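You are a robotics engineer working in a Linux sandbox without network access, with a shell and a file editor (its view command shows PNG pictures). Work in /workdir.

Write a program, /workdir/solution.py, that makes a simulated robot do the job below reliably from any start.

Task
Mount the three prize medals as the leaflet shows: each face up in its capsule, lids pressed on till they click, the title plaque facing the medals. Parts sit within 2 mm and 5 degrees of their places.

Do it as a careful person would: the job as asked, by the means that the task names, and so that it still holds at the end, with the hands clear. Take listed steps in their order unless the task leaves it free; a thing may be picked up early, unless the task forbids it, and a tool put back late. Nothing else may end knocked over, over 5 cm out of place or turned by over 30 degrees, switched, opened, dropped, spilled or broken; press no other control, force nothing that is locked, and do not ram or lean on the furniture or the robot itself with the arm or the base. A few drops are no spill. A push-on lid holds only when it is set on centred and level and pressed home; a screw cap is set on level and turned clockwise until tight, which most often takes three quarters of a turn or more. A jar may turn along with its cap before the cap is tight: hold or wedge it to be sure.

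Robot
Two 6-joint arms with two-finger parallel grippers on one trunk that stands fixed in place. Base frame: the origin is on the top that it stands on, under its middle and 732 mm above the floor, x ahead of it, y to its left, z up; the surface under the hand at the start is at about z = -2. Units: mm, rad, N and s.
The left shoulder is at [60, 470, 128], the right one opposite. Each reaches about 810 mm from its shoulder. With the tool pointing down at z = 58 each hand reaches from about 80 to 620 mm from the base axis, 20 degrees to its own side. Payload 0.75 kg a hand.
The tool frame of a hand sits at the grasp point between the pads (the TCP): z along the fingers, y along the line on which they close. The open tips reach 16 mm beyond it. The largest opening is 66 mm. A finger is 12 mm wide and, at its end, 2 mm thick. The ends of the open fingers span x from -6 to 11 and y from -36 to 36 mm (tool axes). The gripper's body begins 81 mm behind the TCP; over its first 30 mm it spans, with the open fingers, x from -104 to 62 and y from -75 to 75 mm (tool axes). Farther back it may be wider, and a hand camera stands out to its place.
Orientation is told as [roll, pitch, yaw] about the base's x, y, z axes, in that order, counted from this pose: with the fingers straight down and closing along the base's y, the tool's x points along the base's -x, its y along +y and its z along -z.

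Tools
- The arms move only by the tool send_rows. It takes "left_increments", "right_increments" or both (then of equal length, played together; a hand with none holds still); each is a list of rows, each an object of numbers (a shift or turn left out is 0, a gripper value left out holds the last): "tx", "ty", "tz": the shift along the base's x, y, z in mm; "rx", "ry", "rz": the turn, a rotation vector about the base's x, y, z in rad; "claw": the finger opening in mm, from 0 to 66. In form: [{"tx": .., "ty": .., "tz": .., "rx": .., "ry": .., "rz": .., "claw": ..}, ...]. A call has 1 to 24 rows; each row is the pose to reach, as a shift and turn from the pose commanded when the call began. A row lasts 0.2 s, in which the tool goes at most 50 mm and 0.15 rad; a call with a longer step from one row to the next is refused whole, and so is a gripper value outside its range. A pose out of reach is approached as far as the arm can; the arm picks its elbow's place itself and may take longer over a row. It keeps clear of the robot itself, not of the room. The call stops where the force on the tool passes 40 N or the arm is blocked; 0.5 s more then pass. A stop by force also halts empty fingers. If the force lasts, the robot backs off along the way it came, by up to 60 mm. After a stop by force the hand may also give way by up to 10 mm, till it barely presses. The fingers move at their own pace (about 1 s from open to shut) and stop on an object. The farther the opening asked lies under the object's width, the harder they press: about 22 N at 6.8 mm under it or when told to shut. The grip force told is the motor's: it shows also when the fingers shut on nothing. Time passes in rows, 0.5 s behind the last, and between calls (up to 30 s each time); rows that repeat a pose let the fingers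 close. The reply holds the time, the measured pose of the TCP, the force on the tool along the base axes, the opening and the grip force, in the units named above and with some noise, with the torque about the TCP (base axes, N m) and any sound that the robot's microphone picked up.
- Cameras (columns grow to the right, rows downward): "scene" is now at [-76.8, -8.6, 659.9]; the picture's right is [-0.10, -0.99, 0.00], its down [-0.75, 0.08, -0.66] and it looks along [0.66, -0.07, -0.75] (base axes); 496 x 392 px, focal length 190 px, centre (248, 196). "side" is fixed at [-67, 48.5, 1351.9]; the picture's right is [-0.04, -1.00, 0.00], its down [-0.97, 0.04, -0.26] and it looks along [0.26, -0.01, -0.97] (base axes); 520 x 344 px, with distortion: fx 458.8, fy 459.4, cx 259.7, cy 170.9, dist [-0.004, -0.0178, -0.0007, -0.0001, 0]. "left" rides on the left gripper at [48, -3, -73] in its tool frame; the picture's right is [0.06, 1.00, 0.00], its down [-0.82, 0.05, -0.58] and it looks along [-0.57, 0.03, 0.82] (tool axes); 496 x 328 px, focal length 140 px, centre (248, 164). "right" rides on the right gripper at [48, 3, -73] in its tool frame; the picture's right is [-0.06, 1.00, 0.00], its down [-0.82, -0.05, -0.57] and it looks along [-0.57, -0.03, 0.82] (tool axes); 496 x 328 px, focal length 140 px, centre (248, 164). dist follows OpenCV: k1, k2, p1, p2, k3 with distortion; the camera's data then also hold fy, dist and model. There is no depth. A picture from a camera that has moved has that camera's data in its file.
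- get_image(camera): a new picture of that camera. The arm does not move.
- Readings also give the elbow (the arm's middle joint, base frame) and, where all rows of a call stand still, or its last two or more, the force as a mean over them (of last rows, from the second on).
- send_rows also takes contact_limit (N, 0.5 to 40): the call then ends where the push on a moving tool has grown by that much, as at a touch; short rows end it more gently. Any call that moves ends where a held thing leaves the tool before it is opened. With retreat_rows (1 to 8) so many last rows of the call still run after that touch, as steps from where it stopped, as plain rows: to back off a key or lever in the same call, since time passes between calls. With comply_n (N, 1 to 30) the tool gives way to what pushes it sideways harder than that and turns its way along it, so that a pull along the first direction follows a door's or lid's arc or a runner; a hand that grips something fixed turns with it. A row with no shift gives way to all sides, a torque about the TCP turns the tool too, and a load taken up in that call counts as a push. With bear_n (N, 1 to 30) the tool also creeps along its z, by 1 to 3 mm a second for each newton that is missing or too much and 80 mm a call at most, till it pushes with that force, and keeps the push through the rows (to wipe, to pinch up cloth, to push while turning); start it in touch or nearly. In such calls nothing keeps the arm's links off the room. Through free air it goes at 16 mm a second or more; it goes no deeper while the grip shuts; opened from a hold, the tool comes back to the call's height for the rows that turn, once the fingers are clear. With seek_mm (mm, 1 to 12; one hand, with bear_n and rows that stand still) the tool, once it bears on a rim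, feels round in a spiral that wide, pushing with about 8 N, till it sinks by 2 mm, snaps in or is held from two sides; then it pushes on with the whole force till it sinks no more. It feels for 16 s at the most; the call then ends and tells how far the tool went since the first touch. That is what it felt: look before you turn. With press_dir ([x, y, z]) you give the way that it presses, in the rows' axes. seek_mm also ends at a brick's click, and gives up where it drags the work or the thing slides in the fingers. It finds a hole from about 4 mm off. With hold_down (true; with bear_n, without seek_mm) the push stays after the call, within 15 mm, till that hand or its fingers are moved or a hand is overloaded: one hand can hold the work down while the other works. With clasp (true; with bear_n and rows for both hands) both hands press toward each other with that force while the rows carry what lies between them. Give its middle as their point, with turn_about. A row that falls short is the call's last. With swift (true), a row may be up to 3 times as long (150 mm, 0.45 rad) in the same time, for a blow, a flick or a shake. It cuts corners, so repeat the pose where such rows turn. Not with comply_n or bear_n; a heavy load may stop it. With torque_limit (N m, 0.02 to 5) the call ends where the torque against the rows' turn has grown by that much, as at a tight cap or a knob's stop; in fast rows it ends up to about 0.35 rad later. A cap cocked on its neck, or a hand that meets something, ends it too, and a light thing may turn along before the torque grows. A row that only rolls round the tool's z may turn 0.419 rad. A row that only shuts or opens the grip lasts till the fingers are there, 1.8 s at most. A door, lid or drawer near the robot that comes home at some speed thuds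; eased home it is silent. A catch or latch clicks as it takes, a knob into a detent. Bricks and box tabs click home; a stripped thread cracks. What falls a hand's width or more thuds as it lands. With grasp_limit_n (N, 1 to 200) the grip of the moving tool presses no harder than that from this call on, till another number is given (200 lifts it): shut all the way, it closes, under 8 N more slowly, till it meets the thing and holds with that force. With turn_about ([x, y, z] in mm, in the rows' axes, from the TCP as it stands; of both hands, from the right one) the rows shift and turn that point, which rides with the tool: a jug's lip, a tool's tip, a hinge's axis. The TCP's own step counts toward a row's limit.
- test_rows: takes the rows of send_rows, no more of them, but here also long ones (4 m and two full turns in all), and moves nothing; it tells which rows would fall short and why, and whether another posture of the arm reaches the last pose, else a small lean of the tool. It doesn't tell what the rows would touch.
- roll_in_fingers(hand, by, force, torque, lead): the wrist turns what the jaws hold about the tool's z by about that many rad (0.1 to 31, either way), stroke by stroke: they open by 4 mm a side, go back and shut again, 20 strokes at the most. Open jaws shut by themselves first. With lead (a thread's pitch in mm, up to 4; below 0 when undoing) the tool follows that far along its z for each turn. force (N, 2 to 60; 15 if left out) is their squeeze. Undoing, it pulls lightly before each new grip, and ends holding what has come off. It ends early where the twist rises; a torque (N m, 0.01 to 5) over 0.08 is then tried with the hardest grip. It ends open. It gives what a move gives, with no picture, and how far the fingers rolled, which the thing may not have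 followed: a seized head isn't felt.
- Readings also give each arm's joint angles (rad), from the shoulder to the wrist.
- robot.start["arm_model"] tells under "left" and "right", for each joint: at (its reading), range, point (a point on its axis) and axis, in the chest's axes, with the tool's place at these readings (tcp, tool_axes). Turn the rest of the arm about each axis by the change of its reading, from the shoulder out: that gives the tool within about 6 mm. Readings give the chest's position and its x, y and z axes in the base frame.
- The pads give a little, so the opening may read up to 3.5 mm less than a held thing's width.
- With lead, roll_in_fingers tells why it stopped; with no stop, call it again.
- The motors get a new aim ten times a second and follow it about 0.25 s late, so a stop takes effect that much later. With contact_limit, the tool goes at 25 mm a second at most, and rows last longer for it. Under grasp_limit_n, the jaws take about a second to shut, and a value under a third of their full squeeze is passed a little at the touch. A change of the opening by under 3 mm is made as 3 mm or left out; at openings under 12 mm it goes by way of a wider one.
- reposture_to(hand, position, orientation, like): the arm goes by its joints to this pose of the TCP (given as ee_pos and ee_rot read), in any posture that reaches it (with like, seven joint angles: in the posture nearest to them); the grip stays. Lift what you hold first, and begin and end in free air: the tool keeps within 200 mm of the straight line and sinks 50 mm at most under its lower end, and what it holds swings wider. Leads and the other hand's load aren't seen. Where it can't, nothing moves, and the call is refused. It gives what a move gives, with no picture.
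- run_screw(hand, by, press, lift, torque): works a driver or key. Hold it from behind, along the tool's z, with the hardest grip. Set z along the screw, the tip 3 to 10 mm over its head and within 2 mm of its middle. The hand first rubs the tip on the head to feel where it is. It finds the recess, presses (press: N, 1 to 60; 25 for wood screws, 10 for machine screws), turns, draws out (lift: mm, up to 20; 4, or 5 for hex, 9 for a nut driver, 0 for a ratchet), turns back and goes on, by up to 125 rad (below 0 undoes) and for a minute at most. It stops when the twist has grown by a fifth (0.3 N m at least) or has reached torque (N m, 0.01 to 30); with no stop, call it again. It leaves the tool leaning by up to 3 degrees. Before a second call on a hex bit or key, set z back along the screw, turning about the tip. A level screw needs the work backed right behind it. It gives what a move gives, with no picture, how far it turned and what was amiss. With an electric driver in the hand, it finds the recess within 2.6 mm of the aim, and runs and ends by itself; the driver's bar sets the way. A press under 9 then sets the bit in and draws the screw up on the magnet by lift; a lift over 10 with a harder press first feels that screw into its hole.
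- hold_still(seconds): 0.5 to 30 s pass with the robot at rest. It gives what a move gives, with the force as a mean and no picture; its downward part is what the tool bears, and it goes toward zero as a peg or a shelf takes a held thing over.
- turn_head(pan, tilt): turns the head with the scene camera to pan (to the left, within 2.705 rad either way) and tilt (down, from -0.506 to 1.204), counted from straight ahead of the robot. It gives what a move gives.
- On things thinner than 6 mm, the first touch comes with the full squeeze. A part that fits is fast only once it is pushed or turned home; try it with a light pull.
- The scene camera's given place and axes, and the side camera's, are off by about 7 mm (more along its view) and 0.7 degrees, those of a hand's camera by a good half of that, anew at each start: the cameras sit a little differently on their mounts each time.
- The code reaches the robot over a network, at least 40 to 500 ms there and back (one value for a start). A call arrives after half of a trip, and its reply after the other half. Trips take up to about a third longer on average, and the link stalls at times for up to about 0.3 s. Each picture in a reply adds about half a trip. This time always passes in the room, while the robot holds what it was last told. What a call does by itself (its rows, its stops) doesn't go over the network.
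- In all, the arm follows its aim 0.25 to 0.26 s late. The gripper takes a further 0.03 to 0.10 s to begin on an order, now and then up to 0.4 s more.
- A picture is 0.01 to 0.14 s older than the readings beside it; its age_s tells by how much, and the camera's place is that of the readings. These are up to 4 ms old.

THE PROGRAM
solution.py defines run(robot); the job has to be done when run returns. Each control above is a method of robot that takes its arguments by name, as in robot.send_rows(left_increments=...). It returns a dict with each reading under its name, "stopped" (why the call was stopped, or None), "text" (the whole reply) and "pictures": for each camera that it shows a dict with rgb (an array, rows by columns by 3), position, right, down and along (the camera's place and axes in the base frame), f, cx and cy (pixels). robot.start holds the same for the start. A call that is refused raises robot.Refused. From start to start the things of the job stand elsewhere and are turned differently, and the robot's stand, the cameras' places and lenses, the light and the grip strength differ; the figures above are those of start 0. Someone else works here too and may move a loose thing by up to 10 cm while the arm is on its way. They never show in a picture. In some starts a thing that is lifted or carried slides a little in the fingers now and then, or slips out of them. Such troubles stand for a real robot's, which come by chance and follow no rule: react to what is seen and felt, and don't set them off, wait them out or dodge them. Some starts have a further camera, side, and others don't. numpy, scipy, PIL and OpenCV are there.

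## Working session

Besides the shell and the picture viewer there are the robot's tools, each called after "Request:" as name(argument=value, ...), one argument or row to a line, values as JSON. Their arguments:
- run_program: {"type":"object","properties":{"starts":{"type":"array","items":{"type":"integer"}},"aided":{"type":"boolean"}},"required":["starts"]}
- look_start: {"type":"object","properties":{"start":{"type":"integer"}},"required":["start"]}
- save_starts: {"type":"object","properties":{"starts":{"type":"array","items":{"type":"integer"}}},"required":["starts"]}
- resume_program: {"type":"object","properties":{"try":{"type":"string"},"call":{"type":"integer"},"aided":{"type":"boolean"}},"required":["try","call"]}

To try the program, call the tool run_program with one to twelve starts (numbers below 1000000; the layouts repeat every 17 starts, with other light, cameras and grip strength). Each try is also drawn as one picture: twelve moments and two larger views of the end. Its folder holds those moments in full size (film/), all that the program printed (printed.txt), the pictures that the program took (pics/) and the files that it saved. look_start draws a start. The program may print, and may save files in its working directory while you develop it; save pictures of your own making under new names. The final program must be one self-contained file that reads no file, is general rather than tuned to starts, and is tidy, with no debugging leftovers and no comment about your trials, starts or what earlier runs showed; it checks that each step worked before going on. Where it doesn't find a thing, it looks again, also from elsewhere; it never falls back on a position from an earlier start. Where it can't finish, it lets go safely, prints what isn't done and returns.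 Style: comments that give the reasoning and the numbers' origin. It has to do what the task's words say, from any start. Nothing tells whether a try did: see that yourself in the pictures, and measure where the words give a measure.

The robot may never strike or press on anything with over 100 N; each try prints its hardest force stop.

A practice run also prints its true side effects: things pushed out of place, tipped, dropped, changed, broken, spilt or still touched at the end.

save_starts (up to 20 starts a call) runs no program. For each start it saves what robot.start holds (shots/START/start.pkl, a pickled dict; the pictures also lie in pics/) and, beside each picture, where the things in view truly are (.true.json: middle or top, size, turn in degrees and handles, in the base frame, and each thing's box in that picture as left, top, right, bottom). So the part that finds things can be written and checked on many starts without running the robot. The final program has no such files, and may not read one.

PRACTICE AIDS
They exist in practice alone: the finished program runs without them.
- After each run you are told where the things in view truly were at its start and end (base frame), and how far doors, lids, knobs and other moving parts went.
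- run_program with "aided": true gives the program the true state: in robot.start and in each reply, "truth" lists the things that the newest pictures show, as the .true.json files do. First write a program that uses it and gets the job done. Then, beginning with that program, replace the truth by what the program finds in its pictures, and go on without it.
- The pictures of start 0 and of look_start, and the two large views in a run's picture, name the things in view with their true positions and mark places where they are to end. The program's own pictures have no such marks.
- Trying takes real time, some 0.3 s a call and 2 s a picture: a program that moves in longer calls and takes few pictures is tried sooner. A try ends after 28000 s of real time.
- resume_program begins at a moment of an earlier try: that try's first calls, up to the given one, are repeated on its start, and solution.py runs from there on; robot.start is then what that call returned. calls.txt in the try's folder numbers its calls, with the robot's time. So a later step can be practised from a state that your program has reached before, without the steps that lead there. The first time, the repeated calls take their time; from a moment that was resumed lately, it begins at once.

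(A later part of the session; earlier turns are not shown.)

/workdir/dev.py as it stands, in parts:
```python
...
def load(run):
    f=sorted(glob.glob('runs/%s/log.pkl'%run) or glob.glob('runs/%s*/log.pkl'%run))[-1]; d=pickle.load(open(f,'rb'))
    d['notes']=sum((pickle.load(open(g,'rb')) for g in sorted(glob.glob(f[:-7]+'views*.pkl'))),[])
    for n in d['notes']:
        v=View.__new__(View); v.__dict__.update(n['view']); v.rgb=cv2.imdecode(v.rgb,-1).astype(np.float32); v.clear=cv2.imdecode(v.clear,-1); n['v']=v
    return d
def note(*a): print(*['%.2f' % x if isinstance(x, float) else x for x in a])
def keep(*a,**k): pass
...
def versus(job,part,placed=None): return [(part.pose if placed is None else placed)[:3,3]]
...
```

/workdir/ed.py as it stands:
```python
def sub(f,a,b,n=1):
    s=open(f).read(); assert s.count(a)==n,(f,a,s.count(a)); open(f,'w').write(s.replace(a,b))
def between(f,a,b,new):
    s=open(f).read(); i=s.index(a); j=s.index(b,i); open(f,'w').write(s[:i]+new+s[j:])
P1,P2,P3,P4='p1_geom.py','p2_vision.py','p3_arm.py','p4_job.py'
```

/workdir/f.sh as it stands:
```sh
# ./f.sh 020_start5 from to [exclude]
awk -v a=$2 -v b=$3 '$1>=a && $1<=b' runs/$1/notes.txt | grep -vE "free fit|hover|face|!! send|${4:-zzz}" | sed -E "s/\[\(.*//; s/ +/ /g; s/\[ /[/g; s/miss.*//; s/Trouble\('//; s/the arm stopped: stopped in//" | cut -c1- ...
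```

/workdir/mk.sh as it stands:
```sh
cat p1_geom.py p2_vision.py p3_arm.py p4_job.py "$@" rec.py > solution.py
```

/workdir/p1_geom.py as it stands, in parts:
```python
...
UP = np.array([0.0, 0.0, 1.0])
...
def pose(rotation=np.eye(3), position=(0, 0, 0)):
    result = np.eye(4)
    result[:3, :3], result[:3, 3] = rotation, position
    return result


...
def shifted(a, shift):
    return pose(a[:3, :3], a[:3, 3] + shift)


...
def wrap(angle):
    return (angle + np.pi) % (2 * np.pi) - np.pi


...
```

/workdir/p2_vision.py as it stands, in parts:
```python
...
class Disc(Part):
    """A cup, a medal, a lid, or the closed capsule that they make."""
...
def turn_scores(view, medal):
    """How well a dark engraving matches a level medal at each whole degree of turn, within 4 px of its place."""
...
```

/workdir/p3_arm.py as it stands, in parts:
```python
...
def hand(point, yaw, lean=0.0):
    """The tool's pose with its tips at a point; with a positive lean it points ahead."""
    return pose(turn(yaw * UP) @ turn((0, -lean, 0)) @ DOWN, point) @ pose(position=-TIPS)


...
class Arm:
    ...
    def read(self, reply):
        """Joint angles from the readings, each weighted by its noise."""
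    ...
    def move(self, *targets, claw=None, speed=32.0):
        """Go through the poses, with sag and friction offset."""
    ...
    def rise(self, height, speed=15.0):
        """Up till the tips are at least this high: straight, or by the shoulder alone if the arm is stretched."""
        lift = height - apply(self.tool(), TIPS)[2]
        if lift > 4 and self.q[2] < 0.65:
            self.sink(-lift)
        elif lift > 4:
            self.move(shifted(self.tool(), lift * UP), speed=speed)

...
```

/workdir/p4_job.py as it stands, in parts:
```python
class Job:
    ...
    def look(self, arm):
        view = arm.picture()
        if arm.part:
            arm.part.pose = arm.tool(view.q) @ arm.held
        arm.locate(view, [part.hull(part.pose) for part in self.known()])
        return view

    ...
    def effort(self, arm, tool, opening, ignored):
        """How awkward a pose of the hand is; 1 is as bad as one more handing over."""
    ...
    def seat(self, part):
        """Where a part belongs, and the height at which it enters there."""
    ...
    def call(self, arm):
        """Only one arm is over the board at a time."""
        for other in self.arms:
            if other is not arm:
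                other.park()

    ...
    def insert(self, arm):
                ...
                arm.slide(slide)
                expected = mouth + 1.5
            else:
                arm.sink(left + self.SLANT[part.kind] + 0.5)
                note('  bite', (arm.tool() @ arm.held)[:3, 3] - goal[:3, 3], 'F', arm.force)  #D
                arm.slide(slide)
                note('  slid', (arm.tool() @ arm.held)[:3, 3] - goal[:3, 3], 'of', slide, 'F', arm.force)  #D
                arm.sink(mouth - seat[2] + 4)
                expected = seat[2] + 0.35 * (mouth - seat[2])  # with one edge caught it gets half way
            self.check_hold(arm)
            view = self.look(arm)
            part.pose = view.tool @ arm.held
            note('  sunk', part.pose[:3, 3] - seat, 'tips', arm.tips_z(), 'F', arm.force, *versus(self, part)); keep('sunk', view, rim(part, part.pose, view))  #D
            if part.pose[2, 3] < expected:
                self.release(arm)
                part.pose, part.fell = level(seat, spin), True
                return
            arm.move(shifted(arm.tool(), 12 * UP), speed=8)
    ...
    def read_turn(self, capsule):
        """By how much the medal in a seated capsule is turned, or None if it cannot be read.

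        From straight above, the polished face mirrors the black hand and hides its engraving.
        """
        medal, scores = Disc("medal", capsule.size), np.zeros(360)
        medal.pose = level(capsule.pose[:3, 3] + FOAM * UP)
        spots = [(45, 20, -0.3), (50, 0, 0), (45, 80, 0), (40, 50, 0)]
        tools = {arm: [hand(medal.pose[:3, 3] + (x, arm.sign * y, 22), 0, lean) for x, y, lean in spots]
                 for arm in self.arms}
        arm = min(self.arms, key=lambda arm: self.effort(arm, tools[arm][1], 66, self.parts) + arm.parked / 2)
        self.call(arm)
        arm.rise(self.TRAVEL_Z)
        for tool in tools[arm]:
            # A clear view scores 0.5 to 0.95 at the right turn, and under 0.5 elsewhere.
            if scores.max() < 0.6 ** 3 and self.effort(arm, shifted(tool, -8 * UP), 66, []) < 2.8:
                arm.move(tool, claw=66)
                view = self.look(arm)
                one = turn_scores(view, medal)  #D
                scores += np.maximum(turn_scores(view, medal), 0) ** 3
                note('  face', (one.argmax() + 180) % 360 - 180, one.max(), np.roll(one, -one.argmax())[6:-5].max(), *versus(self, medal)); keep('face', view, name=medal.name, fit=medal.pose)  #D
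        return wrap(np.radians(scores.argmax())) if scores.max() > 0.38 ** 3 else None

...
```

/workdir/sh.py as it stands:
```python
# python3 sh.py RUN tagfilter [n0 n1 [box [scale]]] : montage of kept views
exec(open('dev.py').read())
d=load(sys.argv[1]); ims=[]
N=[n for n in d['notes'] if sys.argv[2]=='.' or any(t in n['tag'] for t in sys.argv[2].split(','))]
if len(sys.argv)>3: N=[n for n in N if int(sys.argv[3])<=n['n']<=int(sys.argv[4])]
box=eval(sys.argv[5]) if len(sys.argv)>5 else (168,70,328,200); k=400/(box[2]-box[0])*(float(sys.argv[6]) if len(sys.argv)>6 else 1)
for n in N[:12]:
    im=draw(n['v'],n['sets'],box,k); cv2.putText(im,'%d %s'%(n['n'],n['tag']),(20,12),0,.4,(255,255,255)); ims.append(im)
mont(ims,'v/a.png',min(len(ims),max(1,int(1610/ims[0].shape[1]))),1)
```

```bash
cd /workdir; python3 res.py 024; n=$(grep "PLAN title" runs/024_start114/notes.txt | head -1 | cut -d' ' -f1); ./f.sh 024_start114 $n 760 | head -50; grep face runs/024_start114/notes.txt | cut -c1-60
```

```text
start112 401c l z16/27/27 t0/0/0 y+1 | s z16/27/27 t0/0/0 y+0 | m z16/27/27 t0/0/0 y+1 | P z15 t0 y+0
start113 462c l z16/27/26 t0/0/0 y+0 | s z16/27/26 t0/0/0 y+0 | m z16/27/26 t0/0/0 y-1 | P z15 t0 y+1
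       72 TROUBLE small cup it lies otherwise than planned')
       101 TROUBLE medium cup it is not where it was')
       263 TROUBLE large lid row 10 (right hand): the held thing left the tool; the commanded pose is now t
start114 757c l z16/27/26 t0/0/0 y+2 | s z16/27/26 t0/0/0 y+1 | m z16/27/26 t0/0/0 y+0 | P z16 t32 y+0
       110 TROUBLE medium cup it is not where it was')
       559 TROUBLE title plaque it does not go into its seat')
       649 TROUBLE title plaque it does not go into its seat')
       650 TROUBLE title plaque row 11 (left hand): the held thing left the tool; the commanded pose is now
       749 HOPELESS title plaque Hopeless('it is not to be found')
start115 492c l z16/27/26 t0/0/0 y+0 | s z16/27/26 t0/0/0 y+0 | m z16/27/26 t0/0/0 y+0 | P z15 t0 y+0
       55 TROUBLE small cup it is not where it was')
start116 511c l z16/27/26 t0/0/0 y+1 | s z16/27/26 t0/0/0 y+1 | m z16/27/26 t0/0/0 y+1 | P z15 t0 y+0
       194 TROUBLE small medal row 5 (right hand): the held thing left the tool; the commanded pose is now 
       437 TROUBLE title plaque row 5 (left hand): the held thing left the tool; the commanded pose is now 
start117 461c l z16/28/27 t0/0/0 y-1 | s z16/28/27 t0/0/0 y+0 | m z16/28/27 t0/0/0 y+2 | P z16 t0 y+0
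start118 422c l z16/28/27 t0/0/0 y+0 | s z16/28/27 t0/0/0 y-2 | m z16/28/27 t0/0/0 y+1 | P z16 t0 y+0
start119 474c l z16/28/27 t0/0/0 y+0 | s z16/28/27 t0/0/0 y+2 | m z16/28/27 t0/0/0 y-1 | P z16 t0 y+0
       82 TROUBLE medium cup it is not where it was')
start120 499c l z16/28/27 t0/0/0 y+0 | s z16/28/27 t0/0/0 y+0 | m z16/28/27 t0/0/0 y+1 | P z16 t0 y+0
       236 TROUBLE large lid the arm stopped: out of reach')
       397 TROUBLE title plaque row 9 (left hand): the held thing left the tool; the commanded pose is now 
       459 TROUBLE title plaque row 10 (left hand): the held thing left the tool; the commanded pose is now
start121 428c l z16/27/26 t0/0/0 y-2 | s z16/27/26 t0/0/0 y+2 | m z16/27/26 t0/0/0 y-1 | P z15 t0 y+1
       147 TROUBLE large medal row 1 (right hand): the held thing left the tool; the commanded pose is now 
start122 484c l z16/28/27 t0/0/0 y+2 | s z16/28/27 t0/0/0 y-2 | m z16/28/27 t0/0/0 y+1 | P z16 t0 y+0
       76 TROUBLE small cup it is not where it was')
start123 420c l z16/27/26 t0/0/0 y+0 | s z16/27/26 t0/0/0 y-1 | m z16/27/26 t0/0/0 y+0 | P z15 t0 y+0
454 PLAN title plaque 1.01 left yaw -90.40 lean 0.12 direct True
458 measure 0.72 23 at [131.6 214.8 0. ] t0.0 TRUE [132.8 215.3 -0.6] t0 y0 
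461 measure 0.56 18 at [131.5 215.1 -0. ] t0.0 TRUE [132.8 215.3 -0.6] t0 y0 
463 pre [0. -0. -0.] 0.62 err [-0.4 0.1 0.2] 
465 grip 3.10 jump [0.6 -0.5 -0.2]
467 held [7. -0. 35.3] d [0.1 -0. -1.1] True at [131.7 216. 22.4] t0.9 TRUE [132.7 216.1 22.4] t0 y0 
469 held [8.9 -0. 35. ] d [2. -0.2 2.3] True at [66.2 -0.4 48.6] t3.9 TRUE [65.9 -3.2 46.4] t5 y0 
475 bite [-0.5 0.2 -2.7] F [1.5 -0.9 1. ]
476 slid [-0.3 7.3 -7.5] of [-0. 8. -0.] F [0.4 0. 0.1]
478 sunk [-0.4 3.5 6.1] tips 41.38 F [-2. 2.8 6.3] at [38.4 3.5 22.1] t3.9 TRUE [38.3 0.5 19.4] t5 y0
481 held [9.1 -0. 35. ] d [0.2 -0. 0.4] True at [63.2 -1.5 45.7] t5.8 TRUE [62.9 -4.9 43.5] t7 y0 
487 bite [-0.5 3. -6.5] F [-1.5 4.6 -0.8]
488 slid [-0.1 7.6 -7.7] of [-0. 8. -0.] F [1.5 -2.6 -0.7]
490 sunk [-0.5 3.1 5.1] tips 40.49 F [1.7 -1.1 7.6] at [38.3 3.1 21.1] t4.1 TRUE [38.4 0.5 18.4] t4 y0
493 held [10. -0. 34.8] d [0.9 -0.2 1.4] True at [63.2 -1.1 45.4] t4.7 TRUE [63. -4.6 43.5] t6 y0 
499 bite [-0.2 2.2 -7.9] F [-3.9 8.8 -1.1]
500 slid [0.1 8.4 -8.4] of [-0. 8. -0.] F [-1.7 3.4 0.5]
502 sunk [-0.3 3.3 3.9] tips 39.15 F [-0.6 -0.8 7.2] at [38.5 3.3 19.9] t3.5 TRUE [38.4 -0.3 17.4] t3 y0
505 held [11.1 -0. 34.7] d [1. -0.2 0.6] True at [61.9 -1.5 45.4] t5.6 TRUE [62. -6. 43.5] t5 y0 
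511 bite [0.1 -1.3 -6. ] F [0.2 1.6 1.1]
512 slid [-0. 4.8 -7.6] of [-0. 8. -0.] F [0. 0.7 1.8]
514 sunk [-0.3 2. 6.5] tips 41.94 F [-3.9 8.6 9. ] at [38.5 2. 22.5] t3.4 TRUE [38.6 -3.3 20.4] t7 y0
517 held [8.4 -0. 35.1] d [-2.7 0.5 -2.5] True at [62.3 -5.5 45.4] t8.5 TRUE [62.2 -8.8 43.6] t9 y0 
525 bite [-1.2 1.7 1.3] F [-0.9 2.1 5.1]
526 slid [-1.7 9.7 -0.9] of [-0. 8. -0.] F [-2.2 5.3 4.5]
528 sunk [-1.6 5.2 11.2] tips 46.59 F [-1.5 3.6 12.3] at [37.2 5.2 27.2] t4.2 TRUE [36.1 3.3 25.4] t0 y1
531 held [14.7 -0. 34.1] d [6.3 -1.1 7.6] True at [62.5 3. 46.5] t1.5 TRUE [62. -3. 40.4] t2 y0 
543 bite [-2. -1.5 -0.6] F [-2.7 5.9 4.9]
544 slid [-3.5 2.8 -0.8] of [-0. 8. -0.] F [1. -4.3 7.5]
546 sunk [-3.6 -0.7 14.3] tips 50.05 F [-2.5 7.6 13.5] at [35.2 -0.7 30.3] t4.7 TRUE [34.8 -6. 25.5] t0 y1
549 held [19. -0. 32.8] d [4.3 -1.2 7.5] True at [63.1 2.5 44.3] t1.6 TRUE [63.1 -4.9 38.4] t1 y1 
555 bite [-0.6 -0.6 0.6] F [-1.1 4.7 7.6]
556 slid [-0.3 -5.2 -1.8] of [-0. -8. -0.] F [-2. 9.1 4. ]
558 sunk [0.4 -3.3 11.5] tips 47.41 F [-1.4 5.7 13.1] at [39.2 -3.3 27.5] t5.1 TRUE [38.6 -13. 21.5] t8 y1
559 TROUBLE title plaque it does not go into its seat')
561 held [13.8 -0. 34.8] d [-5.2 2. -9.3] True at [62.2 -0.3 46.4] t2.6 TRUE [62.1 -6.1 40.4] t6 y0 
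567 bite [-0.4 2.1 -3.2] F [-3.1 8.5 2. ]
568 slid [-0.2 8.1 -4.6] of [-0. 8. -0.] F [-3.2 4.9 1.8]
570 sunk [0.2 4.1 10.1] tips 46.59 F [1.6 0.7 14.8] at [39. 4.1 26.1] t3.7 TRUE [38.6 -2.4 20.4] t7 y0
573 held [14.1 -0. 34.7] d [0.3 -0.1 0.5] True at [63.6 -2.1 45.1] t5.7 TRUE [63.2 -8.9 40.5] t9 y1 
583 bite [-0.1 0.6 -4.3] F [1.7 0.1 0.7]
584 slid [-0.2 7. -5.2] of [-0. 8. -0.] F [-1. 2.9 2.9]
586 sunk [0. 3.1 9.9] tips 46.08 F [-3.1 7.2 10.6] at [38.8 3.1 25.9] t4.2 TRUE [38.7 -3.5 20.4] t7 y0
589 held [14.6 -0. 34.6] d [0.5 -0.1 0.5] True at [64. -2.4 45.1] t5.7 TRUE [63.3 -8.9 40.5] t9 y0 
599 bite [0. 0.4 -3.8] F [0.9 -0.6 2.9]
600 slid [0. 5.9 -5.3] of [-0. 8. -0.] F [-0.9 2.2 3.8]
602 sunk [0.1 3.4 9.8] tips 46.07 F [-3.3 8.5 11.6] at [38.9 3.4 25.8] t4.0 TRUE [38.6 -3.4 20.4] t7 y0
605 held [14.5 -0. 34.6] d [-0.1 0. 0.3] True at [63.2 -3.1 45.6] t5.8 TRUE [62.4 -10. 40.5] t9 y0 
609 bite [0.1 -2. -4.1] F [1.3 -0.6 3.4]
610 slid [0.1 4.9 -5.3] of [-0. 8. -0.] F [-2.2 5.9 2.4]
365   face -5 0.8414813 0.5402198 at [-10.5  -0.6  27.5] t0.
384   face 0 0.770902 0.5309676 at [-11.3  -1.   27.9] t0.0 
389   face -159 0.3713857 0.36501098 at [-10.4  75.4  27.4] 
391   face 106 0.3761267 0.34219295 at [-10.4  75.4  27.4] t
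393   face -3 0.59727544 0.44945663 at [-10.4  75.4  27.4] t
417   face -167 0.26773492 0.2632728 at [-10.2  76.8  27.9] 
419   face 12 0.32077718 0.32066542 at [-10.2  76.8  27.9] t
421   face 6 0.2433566 0.18116786 at [-10.2  76.8  27.9] t0.
423   face -57 0.21029934 0.19520766 at [-10.2  76.8  27.9] 
428   face 5 0.7457602 0.5433528 at [ -9.6 -78.5  27.7] t0.0
454   face 0 0.75991666 0.5524741 at [-10.3 -78.2  28.1] t0.
```

```bash
cd /workdir && ./f.sh 024_start120 383 500 "pre"| cut -c1-125; ./f.sh 024_start120 228 250 | cut -c1-125;  ./f.sh 024_start121 140 160 | cut -c1-125
```

```text
385 measure 0.78 25 at [132.2 216.1 -0. ] t0.0 TRUE [132.8 214.9 0.4] t0 y0 
388 measure 0.62 20 at [131.9 216.4 -0. ] t0.0 TRUE [132.8 214.9 0.4] t0 y0 
394 grip 3.20 jump [0. -0.6 0.1]
396 held [6.2 0. 34.9] d [0.1 -0. -0. ] True at [132.3 217.5 22.4] t0.3 TRUE [132.8 216. 22.4] t0 y0 
397 TROUBLE title plaque  row 9 (left hand): the held thing left the tool; the commanded pose is now the measured one')
404 found title plaque 0.27 0.72 at [118.9 172.4 -0. ] t0.2 TRUE [118.4 169.4 0.4] t0 y1
404 PLAN title plaque 0.99 left yaw -89.47 lean 0.12 direct True
406 measure 0.88 28 at [118.3 170.1 0. ] t0.0 TRUE [118.4 169.4 0.4] t0 y1 
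409 measure 0.66 21 at [118.5 169.9 0. ] t0.0 TRUE [118.4 169.4 0.4] t0 y1 
415 grip 3.20 jump [0.7 -0.4 0.2]
417 held [6.3 0. 36.1] d [0.4 -0.1 -1.6] True at [118.3 172.3 22. ] t1.2 TRUE [118.3 171. 22.4] t0 y1 
419 held [5.4 0. 36.2] d [-0.9 0.1 0.6] True at [62. -3.6 48.5] t5.6 TRUE [62.1 -4.2 48.5] t5 y0 
425 bite [-1.3 0.2 -0.9] F [-0.8 1.9 2.5]
426 slid [-1.3 9. -2.8] of [-0. 8. -0.] F [-2.7 6.3 1.8]
428 sunk [-1.8 4.8 10. ] tips 46.01 F [-4.6 12. 9.9] at [37. 4.8 26. ] t3.6 TRUE [36.7 4.5 26.4] t0 y1
431 held [6.4 0. 36.1] d [1. -0.1 2.5] True at [63.3 -0.8 46.4] t3.6 TRUE [63. -1.6 46.4] t3 y1 
447 bite [-1.1 0.3 -1.1] F [-1. 4.1 2.9]
448 slid [-2.8 6.9 -2.5] of [-0. 8. -0.] F [-0.8 0.2 4.2]
450 sunk [-3.3 4.1 9.7] tips 45.73 F [-3.9 7.1 10.3] at [35.5 4.1 25.7] t3.8 TRUE [34.7 4.4 26.4] t0 y0
453 held [7.8 0. 35.9] d [1.4 -0.2 2.5] True at [63.2 -1.2 48.1] t4.0 TRUE [63.1 -1.7 48.4] t3 y1 
459 TROUBLE title plaque  row 10 (left hand): the held thing left the tool; the commanded pose is now the measured one')
470 touch 5.75 F [-1. -3.5 14.2] at [38.8 0. 16. ] t0.0 TRUE [39.1 -1.4 21.4] t7 y0
478 centred at [38.8 0. 16. ] t0.0 TRUE [39.1 -2.4 21.4] t7 y0
485 centred at [38.8 0. 16. ] t0.0 TRUE [39. 0.6 16.4] t0 y0
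490 touch -0.27 F [-0.4 -2. 7.8] at [38.8 0. 16. ] t0.0 TRUE [39. 0.6 16.4] t0 y0
494 verify 0.89 [-0.2 -0.5 -0.1] at [-10.6 -0.5 15.9] t0.8 TRUE [-10.9 -1. 15.9] t0 
496 verify 0.92 [0.2 0.4 -0.2] at [-10.2 76.4 15.8] t1.2 TRUE [-10.5 75.8 15.9] t0 
498 verify 0.83 [-0.2 -0.5 -0.3] at [-10.6 -78.5 15.7] t3.0 TRUE [-10.2 -78.7 15.9] t0 
499 END real 927.63 cpu 43.39

229 PLAN large lid 0.48 right yaw 20.91 lean 0.00 direct True
232 measure 0.96 92 at [-44.4 -320.2 -4.1] t18.6 TRUE [-46.1 -319. -2.9] t22 
235 measure 0.99 95 at [-45.5 -319.8 -4.4] t21.2 TRUE [-46.2 -318.8 -2.8] t22 
236 !! ["right hand out of reach, approached as far as the arm can: row 7 (row 7: the arm would meet the robot's body; short 
236 TROUBLE large lid the arm stopped: out of reach')

140 held [4.1 0.1 17.7] d [0.3 -0.2 0.1] True at [109.2 -91.3 29.6] t0.7 TRUE [110.2 -91.2 29.9] t0 y0 
142 held [4.1 0.1 17.6] d [0.1 -0.2 0. ] True at [-10.3 -1. 50.4] t5.8 TRUE [-10. -0.8 48.9] t6 y0 
147 TROUBLE large medal  row 1 (right hand): the held thing left the tool; the commanded pose is now the measured one')
158 touch -0.42 F [-1.9 -7.4 5.7] at [-10.7 -0.1 27.7] t0.0 TRUE [-9. -2. 26.9] t0 y-4
159 PLAN small medal 0.50 left yaw -52.66 lean 0.12 direct True
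```

View /workdir/runs/024_start114/film.png

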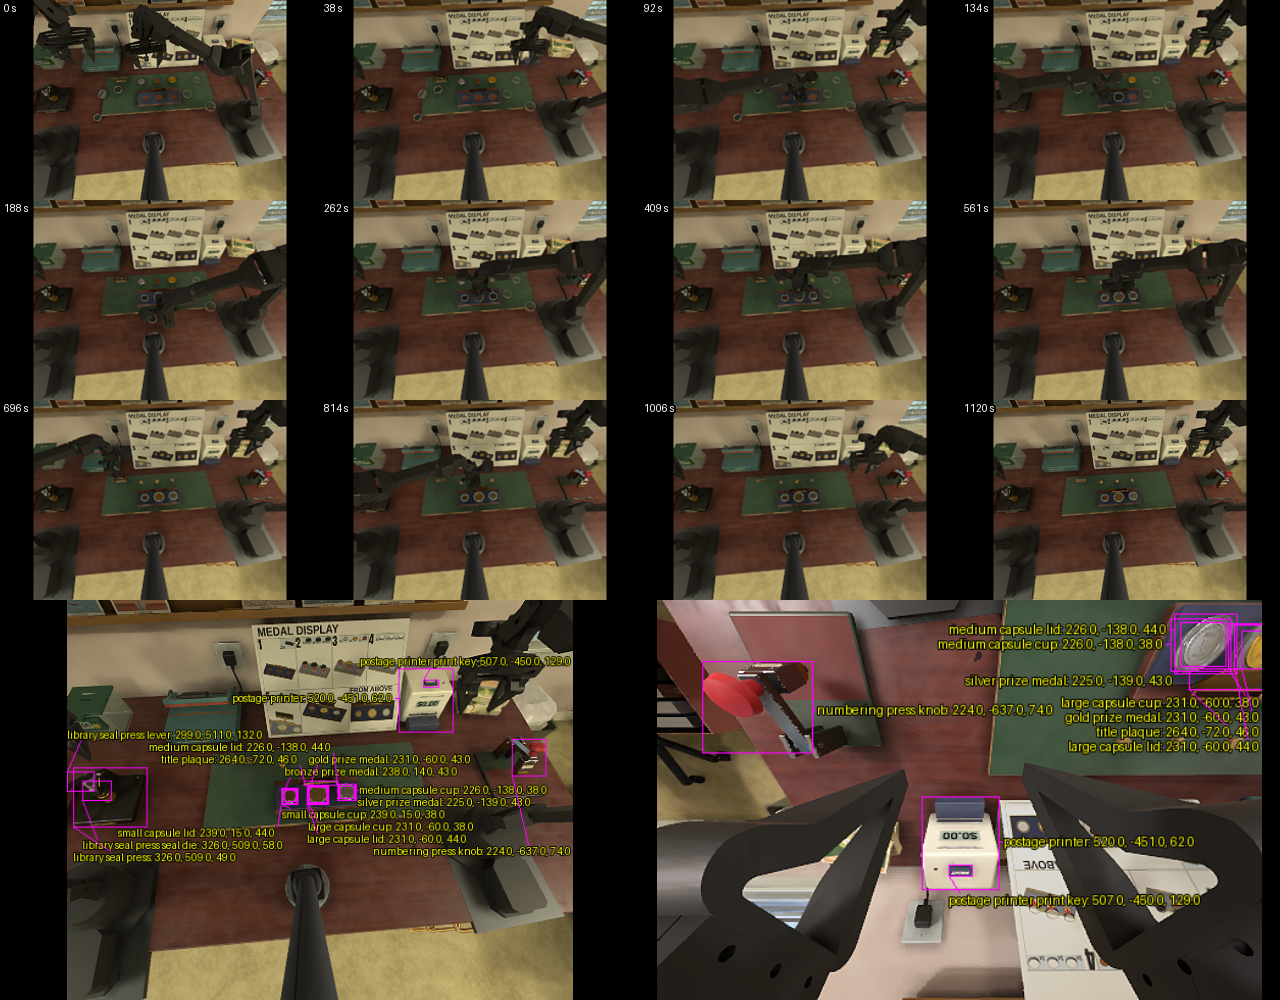

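```bash
cd /workdir && cat > st2.py <<'E'
import glob,re,sys,numpy as np
def nums(s): return np.array([float(x) for x in re.findall(r'-?\d+\.?\d*',s)])
def br(l): return [nums(x) for x in re.findall(r'\[([^\]]*)\]',l)]
for f in sorted(sum([glob.glob('runs/%s_*/notes.txt'%r) for r in sys.argv[1:]],[])):
    if '114' in f: continue
    p=False; nh=0
    for l in open(f):
        if 'PLAN' in l: p='plaque' in l
        if not p: continue
        b=br(l)
        if ' hover ' in l: nh+=1; h=b; left=float(l.split(']')[1].split('[')[0])
        if ' bite ' in l: bi=b[0]
        if ' slid ' in l: sl=b[0]
        if ' sunk ' in l:
            e=h[3]-h[2]
            print(f.split('/')[1][9:],'n%d hx%.1f l%.1f'%(nh,h[0][0],left),'e',*np.round(e,1),'b',bi[0],bi[2],'s',*sl,'z',b[0][2],'T%.0f'%(b[3][2]-16),re.findall(r' t(\d+) ',l)[-1]); nh=0
E
python3 st2.py 022 023 024
```

```text
11 n3 hx0.2 l3.6 e -0.1 -2.3 -0.1 b -0.4 -7.9 s -0.7 6.2 -9.3 z 2.2 T2 3
12 n3 hx0.0 l3.7 e 0.7 -0.6 -0.2 b -0.8 -7.6 s -1.1 5.4 -7.8 z 4.0 T3 5
12 n4 hx-0.1 l2.8 e 0.5 -0.6 -0.3 b -0.6 -7.1 s -0.7 5.1 -7.6 z 3.8 T3 4
12 n2 hx0.3 l2.0 e -0.2 -1.0 -0.5 b 0.3 -5.8 s -0.2 5.4 -6.7 z 3.7 T2 4
12 n2 hx-0.3 l1.2 e -0.6 -0.5 -0.7 b -0.2 -6.6 s -0.4 5.4 -7.8 z 2.5 T2 3
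13 n2 hx0.1 l3.3 e 0.5 -1.4 1.2 b -0.9 -7.1 s -1.2 -2.3 -7.9 z -0.8 T0 1
14 n2 hx0.1 l4.6 e 0.0 -1.6 -0.1 b -0.5 -6.8 s -0.7 5.4 -7.9 z 2.5 T2 4
16 n4 hx0.4 l1.7 e 0.0 -0.2 -1.2 b -0.1 -6.5 s 0.4 -2.7 -8.3 z 0.6 T0 1
6 n1 hx0.1 l3.7 e 0.9 -0.2 0.8 b -0.4 -5.6 s -0.6 5.5 -6.9 z 3.3 T3 4
100 n1 hx-0.0 l1.8 e 0.1 -0.3 0.7 b -0.7 -4.4 s -1.0 4.6 -6.3 z 4.7 T5 1
100 n2 hx-0.2 l3.2 e -0.3 0.0 0.3 b -0.7 -5.1 s -0.6 4.3 -5.7 z 3.7 T4 2
100 n1 hx-0.2 l3.2 e -0.5 0.1 0.3 b -0.6 -7.8 s -0.8 5.3 -7.9 z 1.2 T1 2
101 n3 hx-0.0 l3.0 e 0.3 -1.0 -0.5 b -0.6 -4.9 s -0.3 -2.8 -6.0 z 0.0 T0 1
102 n1 hx-0.2 l2.2 e 0.1 -2.0 -0.7 b -0.2 -6.3 s -0.4 5.7 -7.4 z 3.7 T3 4
102 n4 hx-0.3 l5.0 e 0.6 -1.6 -0.5 b -0.4 -6.3 s -0.3 5.8 -7.5 z 3.6 T3 4
102 n1 hx0.0 l2.9 e 0.2 -1.5 -0.4 b -0.4 -7.3 s -0.8 6.1 -7.8 z 3.0 T2 3
103 n4 hx0.4 l3.8 e 0.6 -0.5 0.7 b 0.8 -5.2 s -0.7 5.2 -6.7 z 3.3 T4 3
104 n1 hx-0.0 l4.0 e 0.7 -1.8 -0.5 b -1.0 -7.6 s -1.3 5.9 -8.1 z 3.9 T3 5
104 n1 hx0.2 l2.9 e 0.3 -1.1 -0.4 b -1.5 -6.0 s -1.6 6.1 -6.7 z 4.1 T3 5
104 n2 hx0.3 l1.3 e 1.1 -1.3 -0.8 b -1.3 -6.0 s -1.6 6.0 -6.9 z 3.2 T2 3
105 n3 hx0.3 l2.3 e 0.4 -0.4 -0.8 b -0.6 -5.1 s -0.9 5.3 -7.3 z 3.5 T2 4
105 n2 hx-0.2 l1.4 e 0.6 -0.6 -0.9 b -0.8 -4.9 s -0.9 4.9 -6.3 z 3.3 T2 4
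106 n1 hx0.2 l1.5 e -0.3 -0.9 0.0 b -0.5 -4.3 s -1.3 4.6 -5.6 z 2.3 T2 2
107 n1 hx0.4 l0.2 e 0.1 -1.3 -0.7 b -0.8 -3.3 s -0.8 6.6 -6.8 z 5.0 T3 6
107 n6 hx-0.3 l3.8 e 0.2 -1.0 -3.3 b -0.7 -6.4 s -1.0 6.2 -8.7 z 5.8 T3 5
107 n3 hx0.0 l3.9 e -0.4 -2.7 -2.4 b -0.0 -8.0 s -0.7 7.6 -9.0 z 3.8 T1 3
107 n4 hx-0.3 l4.1 e -0.5 -3.6 -1.6 b -0.4 -5.2 s -0.6 6.4 -9.2 z 6.5 T4 7
107 n3 hx0.2 l0.3 e 0.3 -3.4 -1.8 b -0.6 -1.7 s -0.5 8.5 -3.2 z 8.1 T6 7
107 n6 hx-0.1 l5.4 e -0.4 -3.1 -1.9 b -0.3 -5.0 s -0.8 7.8 -8.8 z 3.1 T1 2
108 n1 hx0.0 l2.0 e 0.1 -1.9 0.5 b -0.5 -5.5 s -0.8 6.3 -6.2 z 4.2 T4 5
108 n1 hx-0.0 l0.1 e 0.0 -2.2 0.4 b -0.6 -4.7 s -0.9 6.7 -5.4 z 4.3 T4 6
108 n3 hx-0.3 l2.1 e -0.1 -2.4 0.4 b -0.5 -7.2 s -1.0 6.5 -7.7 z 3.9 T4 5
108 n3 hx-0.3 l2.8 e 0.7 -1.8 0.7 b -0.6 -7.1 s -0.7 6.4 -8.1 z 0.8 T1 1
109 n1 hx-0.1 l3.2 e 0.7 -1.4 1.3 b -0.8 -5.7 s -1.5 5.0 -6.7 z 1.6 T3 1
110 n3 hx-0.4 l5.6 e 1.3 -1.8 0.9 b -2.3 -6.9 s -2.3 6.0 -8.2 z 2.6 T3 4
111 n4 hx-0.4 l2.4 e 0.0 0.6 0.1 b -0.3 -6.0 s -0.6 4.5 -6.6 z 8.0 T8 4
111 n2 hx-0.3 l0.7 e -0.4 0.6 -0.2 b -1.3 -1.0 s -2.1 5.2 -1.9 z 10.3 T10 5
111 n4 hx-0.2 l4.5 e 0.1 -0.2 0.0 b -0.3 -6.3 s -1.1 5.9 -5.6 z 4.7 T4 6
111 n5 hx0.5 l4.2 e 0.1 0.9 0.3 b -0.0 -8.8 s -0.4 5.0 -9.5 z 0.9 T1 2
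112 n3 hx0.3 l3.6 e 0.2 -0.3 -0.1 b -0.6 -5.0 s -0.7 -3.2 -7.6 z -0.3 T-0 1
113 n2 hx0.1 l1.6 e 0.1 -0.7 -1.1 b -1.1 -8.0 s -1.3 5.9 -8.0 z 3.8 T3 4
113 n1 hx0.2 l2.0 e 0.5 -0.9 -0.5 b -1.2 -4.5 s -1.8 6.5 -7.0 z 3.5 T2 4
113 n3 hx0.2 l2.7 e 0.3 -1.3 -1.2 b -0.9 -6.7 s -1.9 6.4 -7.9 z 3.4 T2 4
115 n1 hx-0.1 l2.2 e 0.9 -0.5 1.3 b -1.0 -4.8 s -2.2 5.6 -6.2 z 1.4 T2 2
116 n6 hx0.3 l3.7 e 1.7 1.1 -0.2 b -2.0 -9.2 s -2.6 3.6 -8.9 z 2.5 T2 3
117 n3 hx-0.0 l4.3 e 0.9 0.6 0.2 b -0.9 -6.4 s -1.2 4.6 -7.5 z 3.3 T3 4
118 n2 hx0.2 l3.0 e 0.6 -1.1 0.5 b -0.7 -5.0 s -1.1 5.6 -6.8 z 3.1 T3 4
119 n5 hx-0.4 l3.1 e 0.4 -1.4 -1.6 b -1.3 -7.1 s -1.5 6.2 -8.2 z 2.0 T1 1
120 n2 hx0.0 l0.9 e 0.3 -0.3 0.6 b -1.3 -0.9 s -1.3 9.0 -2.8 z 10.0 T10 0
120 n7 hx-0.5 l1.5 e -0.8 -1.0 1.0 b -1.1 -1.1 s -2.8 6.9 -2.5 z 9.7 T10 0
121 n2 hx-0.4 l2.7 e 0.5 -0.7 -0.2 b -0.3 -5.8 s -0.7 5.2 -6.6 z 2.7 T2 3
122 n5 hx-0.4 l2.0 e -0.9 -0.5 -0.5 b 0.0 -3.9 s -0.2 5.8 -6.0 z 3.4 T3 4
123 n1 hx0.0 l1.9 e -0.3 -0.7 -0.4 b -0.8 -5.5 s -1.2 6.0 -8.1 z 3.7 T3 5
123 n3 hx0.2 l0.0 e 0.3 -1.8 -0.5 b -0.7 -4.5 s -1.2 6.6 -4.5 z 5.2 T5 6
123 n2 hx-0.4 l3.9 e -0.6 -1.5 -0.4 b -0.9 -5.2 s -1.3 6.4 -6.9 z 3.4 T3 5
```

```bash
cd /workdir && python3 sh.py 024_start114 face 360 430 "(128,20,368,200)" 0.9; for f in runs/02[234]*/notes.txt; do grep face $f | awk '{s=($0~/ 7[4-8]\.[0-9]? +2/)?"s":"o"; printf "%s%.2f ", s, $4}' | sed 's/0\././g'; echo; done | awk 'length>36'
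```

```text
o.84 o.77 s.37 s.38 s.60 s.27 s.32 s.24 s.21 o.75 o.76 
o.82 s.38 s.31 s.45 s.27 s.41 s.27 s.43 s.24 o.83 o.77 
```

View /workdir/v/a.png

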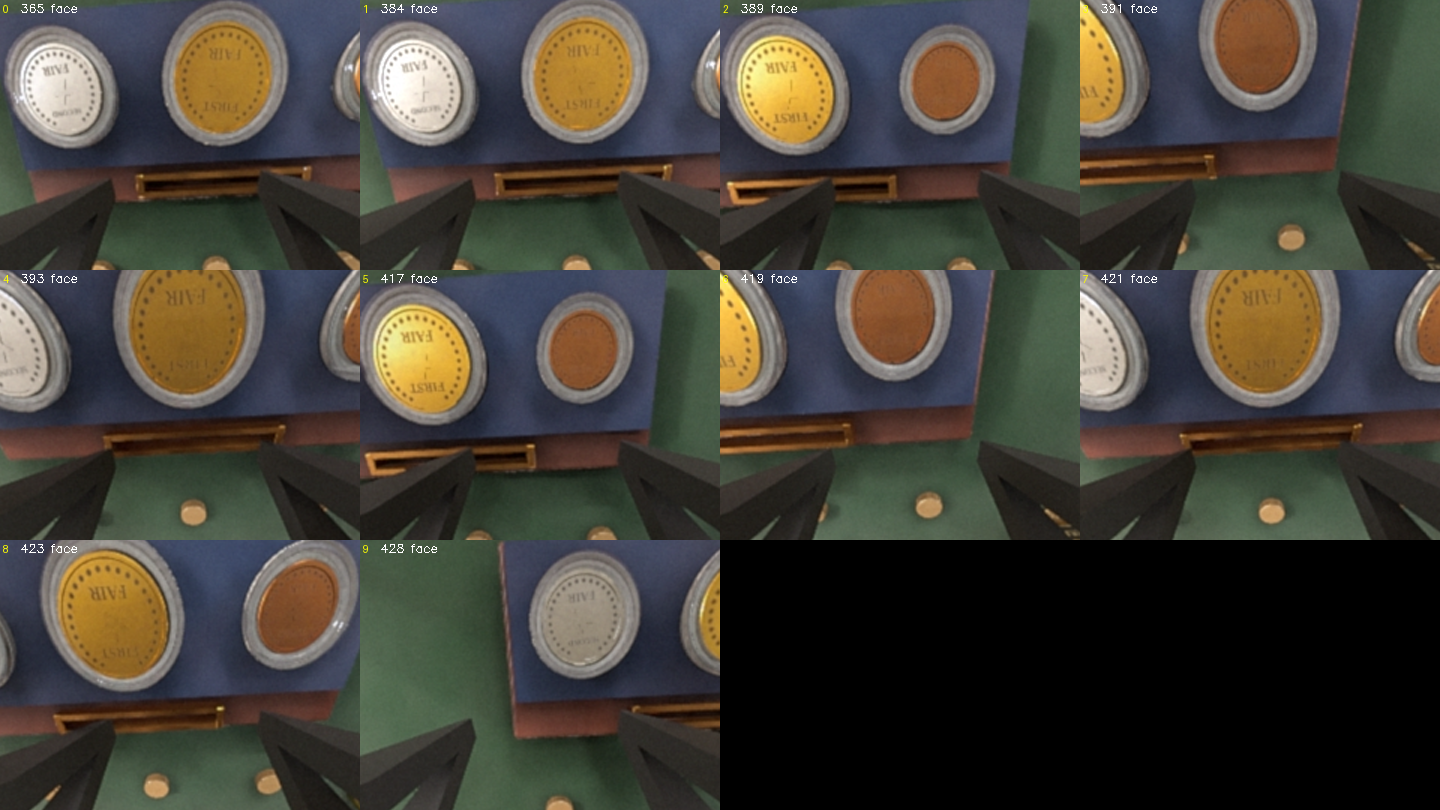

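```bash
cd /workdir && cat dev.py | head -40; cat > t6.py <<'E'
exec(open('dev.py').read())
import glob
for f in sorted(glob.glob('runs/02[34]_*')):
    try: d=load(f[5:])
    except Exception as e: print(f,e); continue
    o=[]
    for n in d['notes']:
        if n['tag']=='face' and 'small' in n['name']:
            m=Disc('medal','small'); m.pose=n['fit']; s=turn_scores(n['v'],m)
            o.append('%s%.2f/%d'%(d['calls'][n['n']-1][1]['camera'][0],s.max(),(s.argmax()+180)%360-180))
    print(f[9:],*o)
E
python3 t6.py
```

```text
import pickle,glob,sys
for f in ('p1_geom.py','p2_vision.py'): exec(open(f).read())
from mont import mont
from scipy.optimize import least_squares
np.set_printoptions(precision=2,suppress=True,linewidth=170)
TAB=pickle.load(open('tab.pkl','rb'))
def rpose(r,h): return pose(Rotation.from_euler('xyz',r[h+'_ee_rot']).as_matrix()@DOWN,r[h+'_ee_pos'])
def layout(f): return TAB[int(f.split('start')[1].split('/')[0])%17]
def standpose(T):
    m=np.array([T[k+' prize medal']['centre'] for k in('gold','silver','bronze')]); p=np.array(T['title plaque']['centre'])
    yaw=np.radians(T['title plaque']['yaw']+90); R=turn([0,0,yaw])
    return pose(R,m.mean(0)-R@[110,5/3,11.4])
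def draw(view,sets,box=None,k=3):
    im=view.rgb.astype(np.uint8); x0,y0,x1,y1=box or (0,0,496,328)
    im=cv2.warpAffine(im,np.array([[k,0,(-x0+.5)*k-.5],[0,k,(-y0+.5)*k-.5]],float),(int((x1-x0)*k),int((y1-y0)*k)),flags=cv2.INTER_CUBIC)
    for uv,c in zip(sets,[(255,255,0),(0,255,255),(255,0,255),(255,0,0)]*9):
        for u in uv:
            if abs(u).max()<2e3: cv2.circle(im,tuple(np.round(((u-[x0,y0]+.5)*k-.5)*16).astype(int).tolist()),14,c,-1,cv2.LINE_AA,4)
    return im
exec(open('p3_arm.py').read())
class Fake:
    def __init__(s,start): s.start=start
def loadcal():
    O={}
    for k,V in pickle.load(open('cal.pkl','rb')).items():
        O[k]=[]
        for d in V:
            v=View.__new__(View); v.__dict__.update(d); v.rgb=v.rgb.astype(np.float32); O[k].append(v)
    return O
def crop(v,p,sets=(),half=42,size=380):
    u=v.project(np.array(p,float)); return draw(v,sets,(u[0]-half,u[1]-half,u[0]+half,u[1]+half),size/2/half)[:size-1,:size-1]
def rect(v,o,a,b,na,nb,k=8,grid=10):
    A,B=np.meshgrid(np.arange(na*k)/k,np.arange(nb*k)/k); P=np.array(o)+A[...,None]*np.array(a)+B[...,None]*np.array(b)
    return np.clip(v.sample(v.project(P),order=cv2.INTER_CUBIC),0,255)
def load(run):
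    f=sorted(glob.glob('runs/%s/log.pkl'%run) or glob.glob('runs/%s*/log.pkl'%run))[-1]; d=pickle.load(open(f,'rb'))
    d['notes']=sum((pickle.load(open(g,'rb')) for g in sorted(glob.glob(f[:-7]+'views*.pkl'))),[])
    for n in d['notes']:
        v=View.__new__(View); v.__dict__.update(n['view']); v.rgb=cv2.imdecode(v.rgb,-1).astype(np.float32); v.clear=cv2.imdecode(v.clear,-1); n['v']=v
    return d
start100 r0.58/-1 r0.49/107
start101 l0.55/0 l0.56/0
start102 l0.68/10 l0.71/0
start103 r0.37/-1 r0.18/46 r0.66/-1
start104 l0.76/2
start105 l0.54/0 l0.59/0
start106 l0.73/13 l0.67/0
start107 r0.61/2
start108 l0.60/0 l0.64/0
start109 l0.49/2 l0.25/37 l0.63/2
start110 l0.64/-3 l0.62/0
start111 r0.58/-2 r0.35/107 r0.62/-1
start112 l0.73/1
start113 l0.65/-1
start114 r0.37/-159 r0.38/106 r0.60/-3 r0.27/-167 r0.32/12 r0.24/6 r0.21/-57
start115 l0.81/3 l0.79/0
start116 r0.38/-16 r0.31/44 r0.45/-4 r0.27/44 r0.41/1 r0.27/97 r0.43/0 r0.24/-72
start117 r0.36/-156 r0.41/0 r0.50/0 r0.24/-60
start118 l0.59/-2 l0.32/22
start119 l0.64/2
start120 r0.75/0
start121 l0.48/2 l0.45/2 l0.49/1
start122 l0.78/-1
start123 l0.67/0
```

```bash
cd /workdir && cat > e.py <<'E'
from ed import *
between(P4,'''        spots = [(45, 20, -0.3)''','''        return wrap(np.radians(scores.argmax()))''','''        spots = [(45, 20, -0.3), (45, 80, 0), (50, 0, 0), (40, 50, 0)]  # ahead, aside and lean
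        tools = {arm: [hand(medal.pose[:3, 3] + (x, arm.sign * y, 22), 0, lean) for x, y, lean in spots]
                 for arm in self.arms}
        for arm in sorted(self.arms, key=lambda arm: self.effort(arm, tools[arm][2], 66, []) + arm.parked / 2):
            arm.rise(self.TRAVEL_Z)
            for tool in tools[arm]:
                # A clear view scores 0.5 to 0.95 at the right turn, and under 0.5 elsewhere.
                if scores.max() < 0.6 ** 3 and self.effort(arm, shifted(tool, -8 * UP), 66, []) < 2.8:
                    self.call(arm)
                    arm.move(tool, claw=66)
                    view = self.look(arm)
                    one = turn_scores(view, medal)  #D
                    scores += np.maximum(turn_scores(view, medal), 0) ** 3
                    note('  face', (one.argmax() + 180) % 360 - 180, one.max(), np.roll(one, -one.argmax())[6:-5].max(), *versus(self, medal)); keep('face', view, name=medal.name, fit=medal.pose)  #D
''')
sub(P4,'''                expected = seat[2] + 0.35 * (mouth - seat[2])  # with one edge caught it gets half way
''','''                # With one edge caught a disc gets half way. The plaque is safe once one end is in the slot.
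                expected = seat[2] + (0.8 if part.kind == "plaque" else 0.35) * (mouth - seat[2])
''')
E
python3 e.py && ./mk.sh && python3 -c "import solution"
```

```text
(no output)
```

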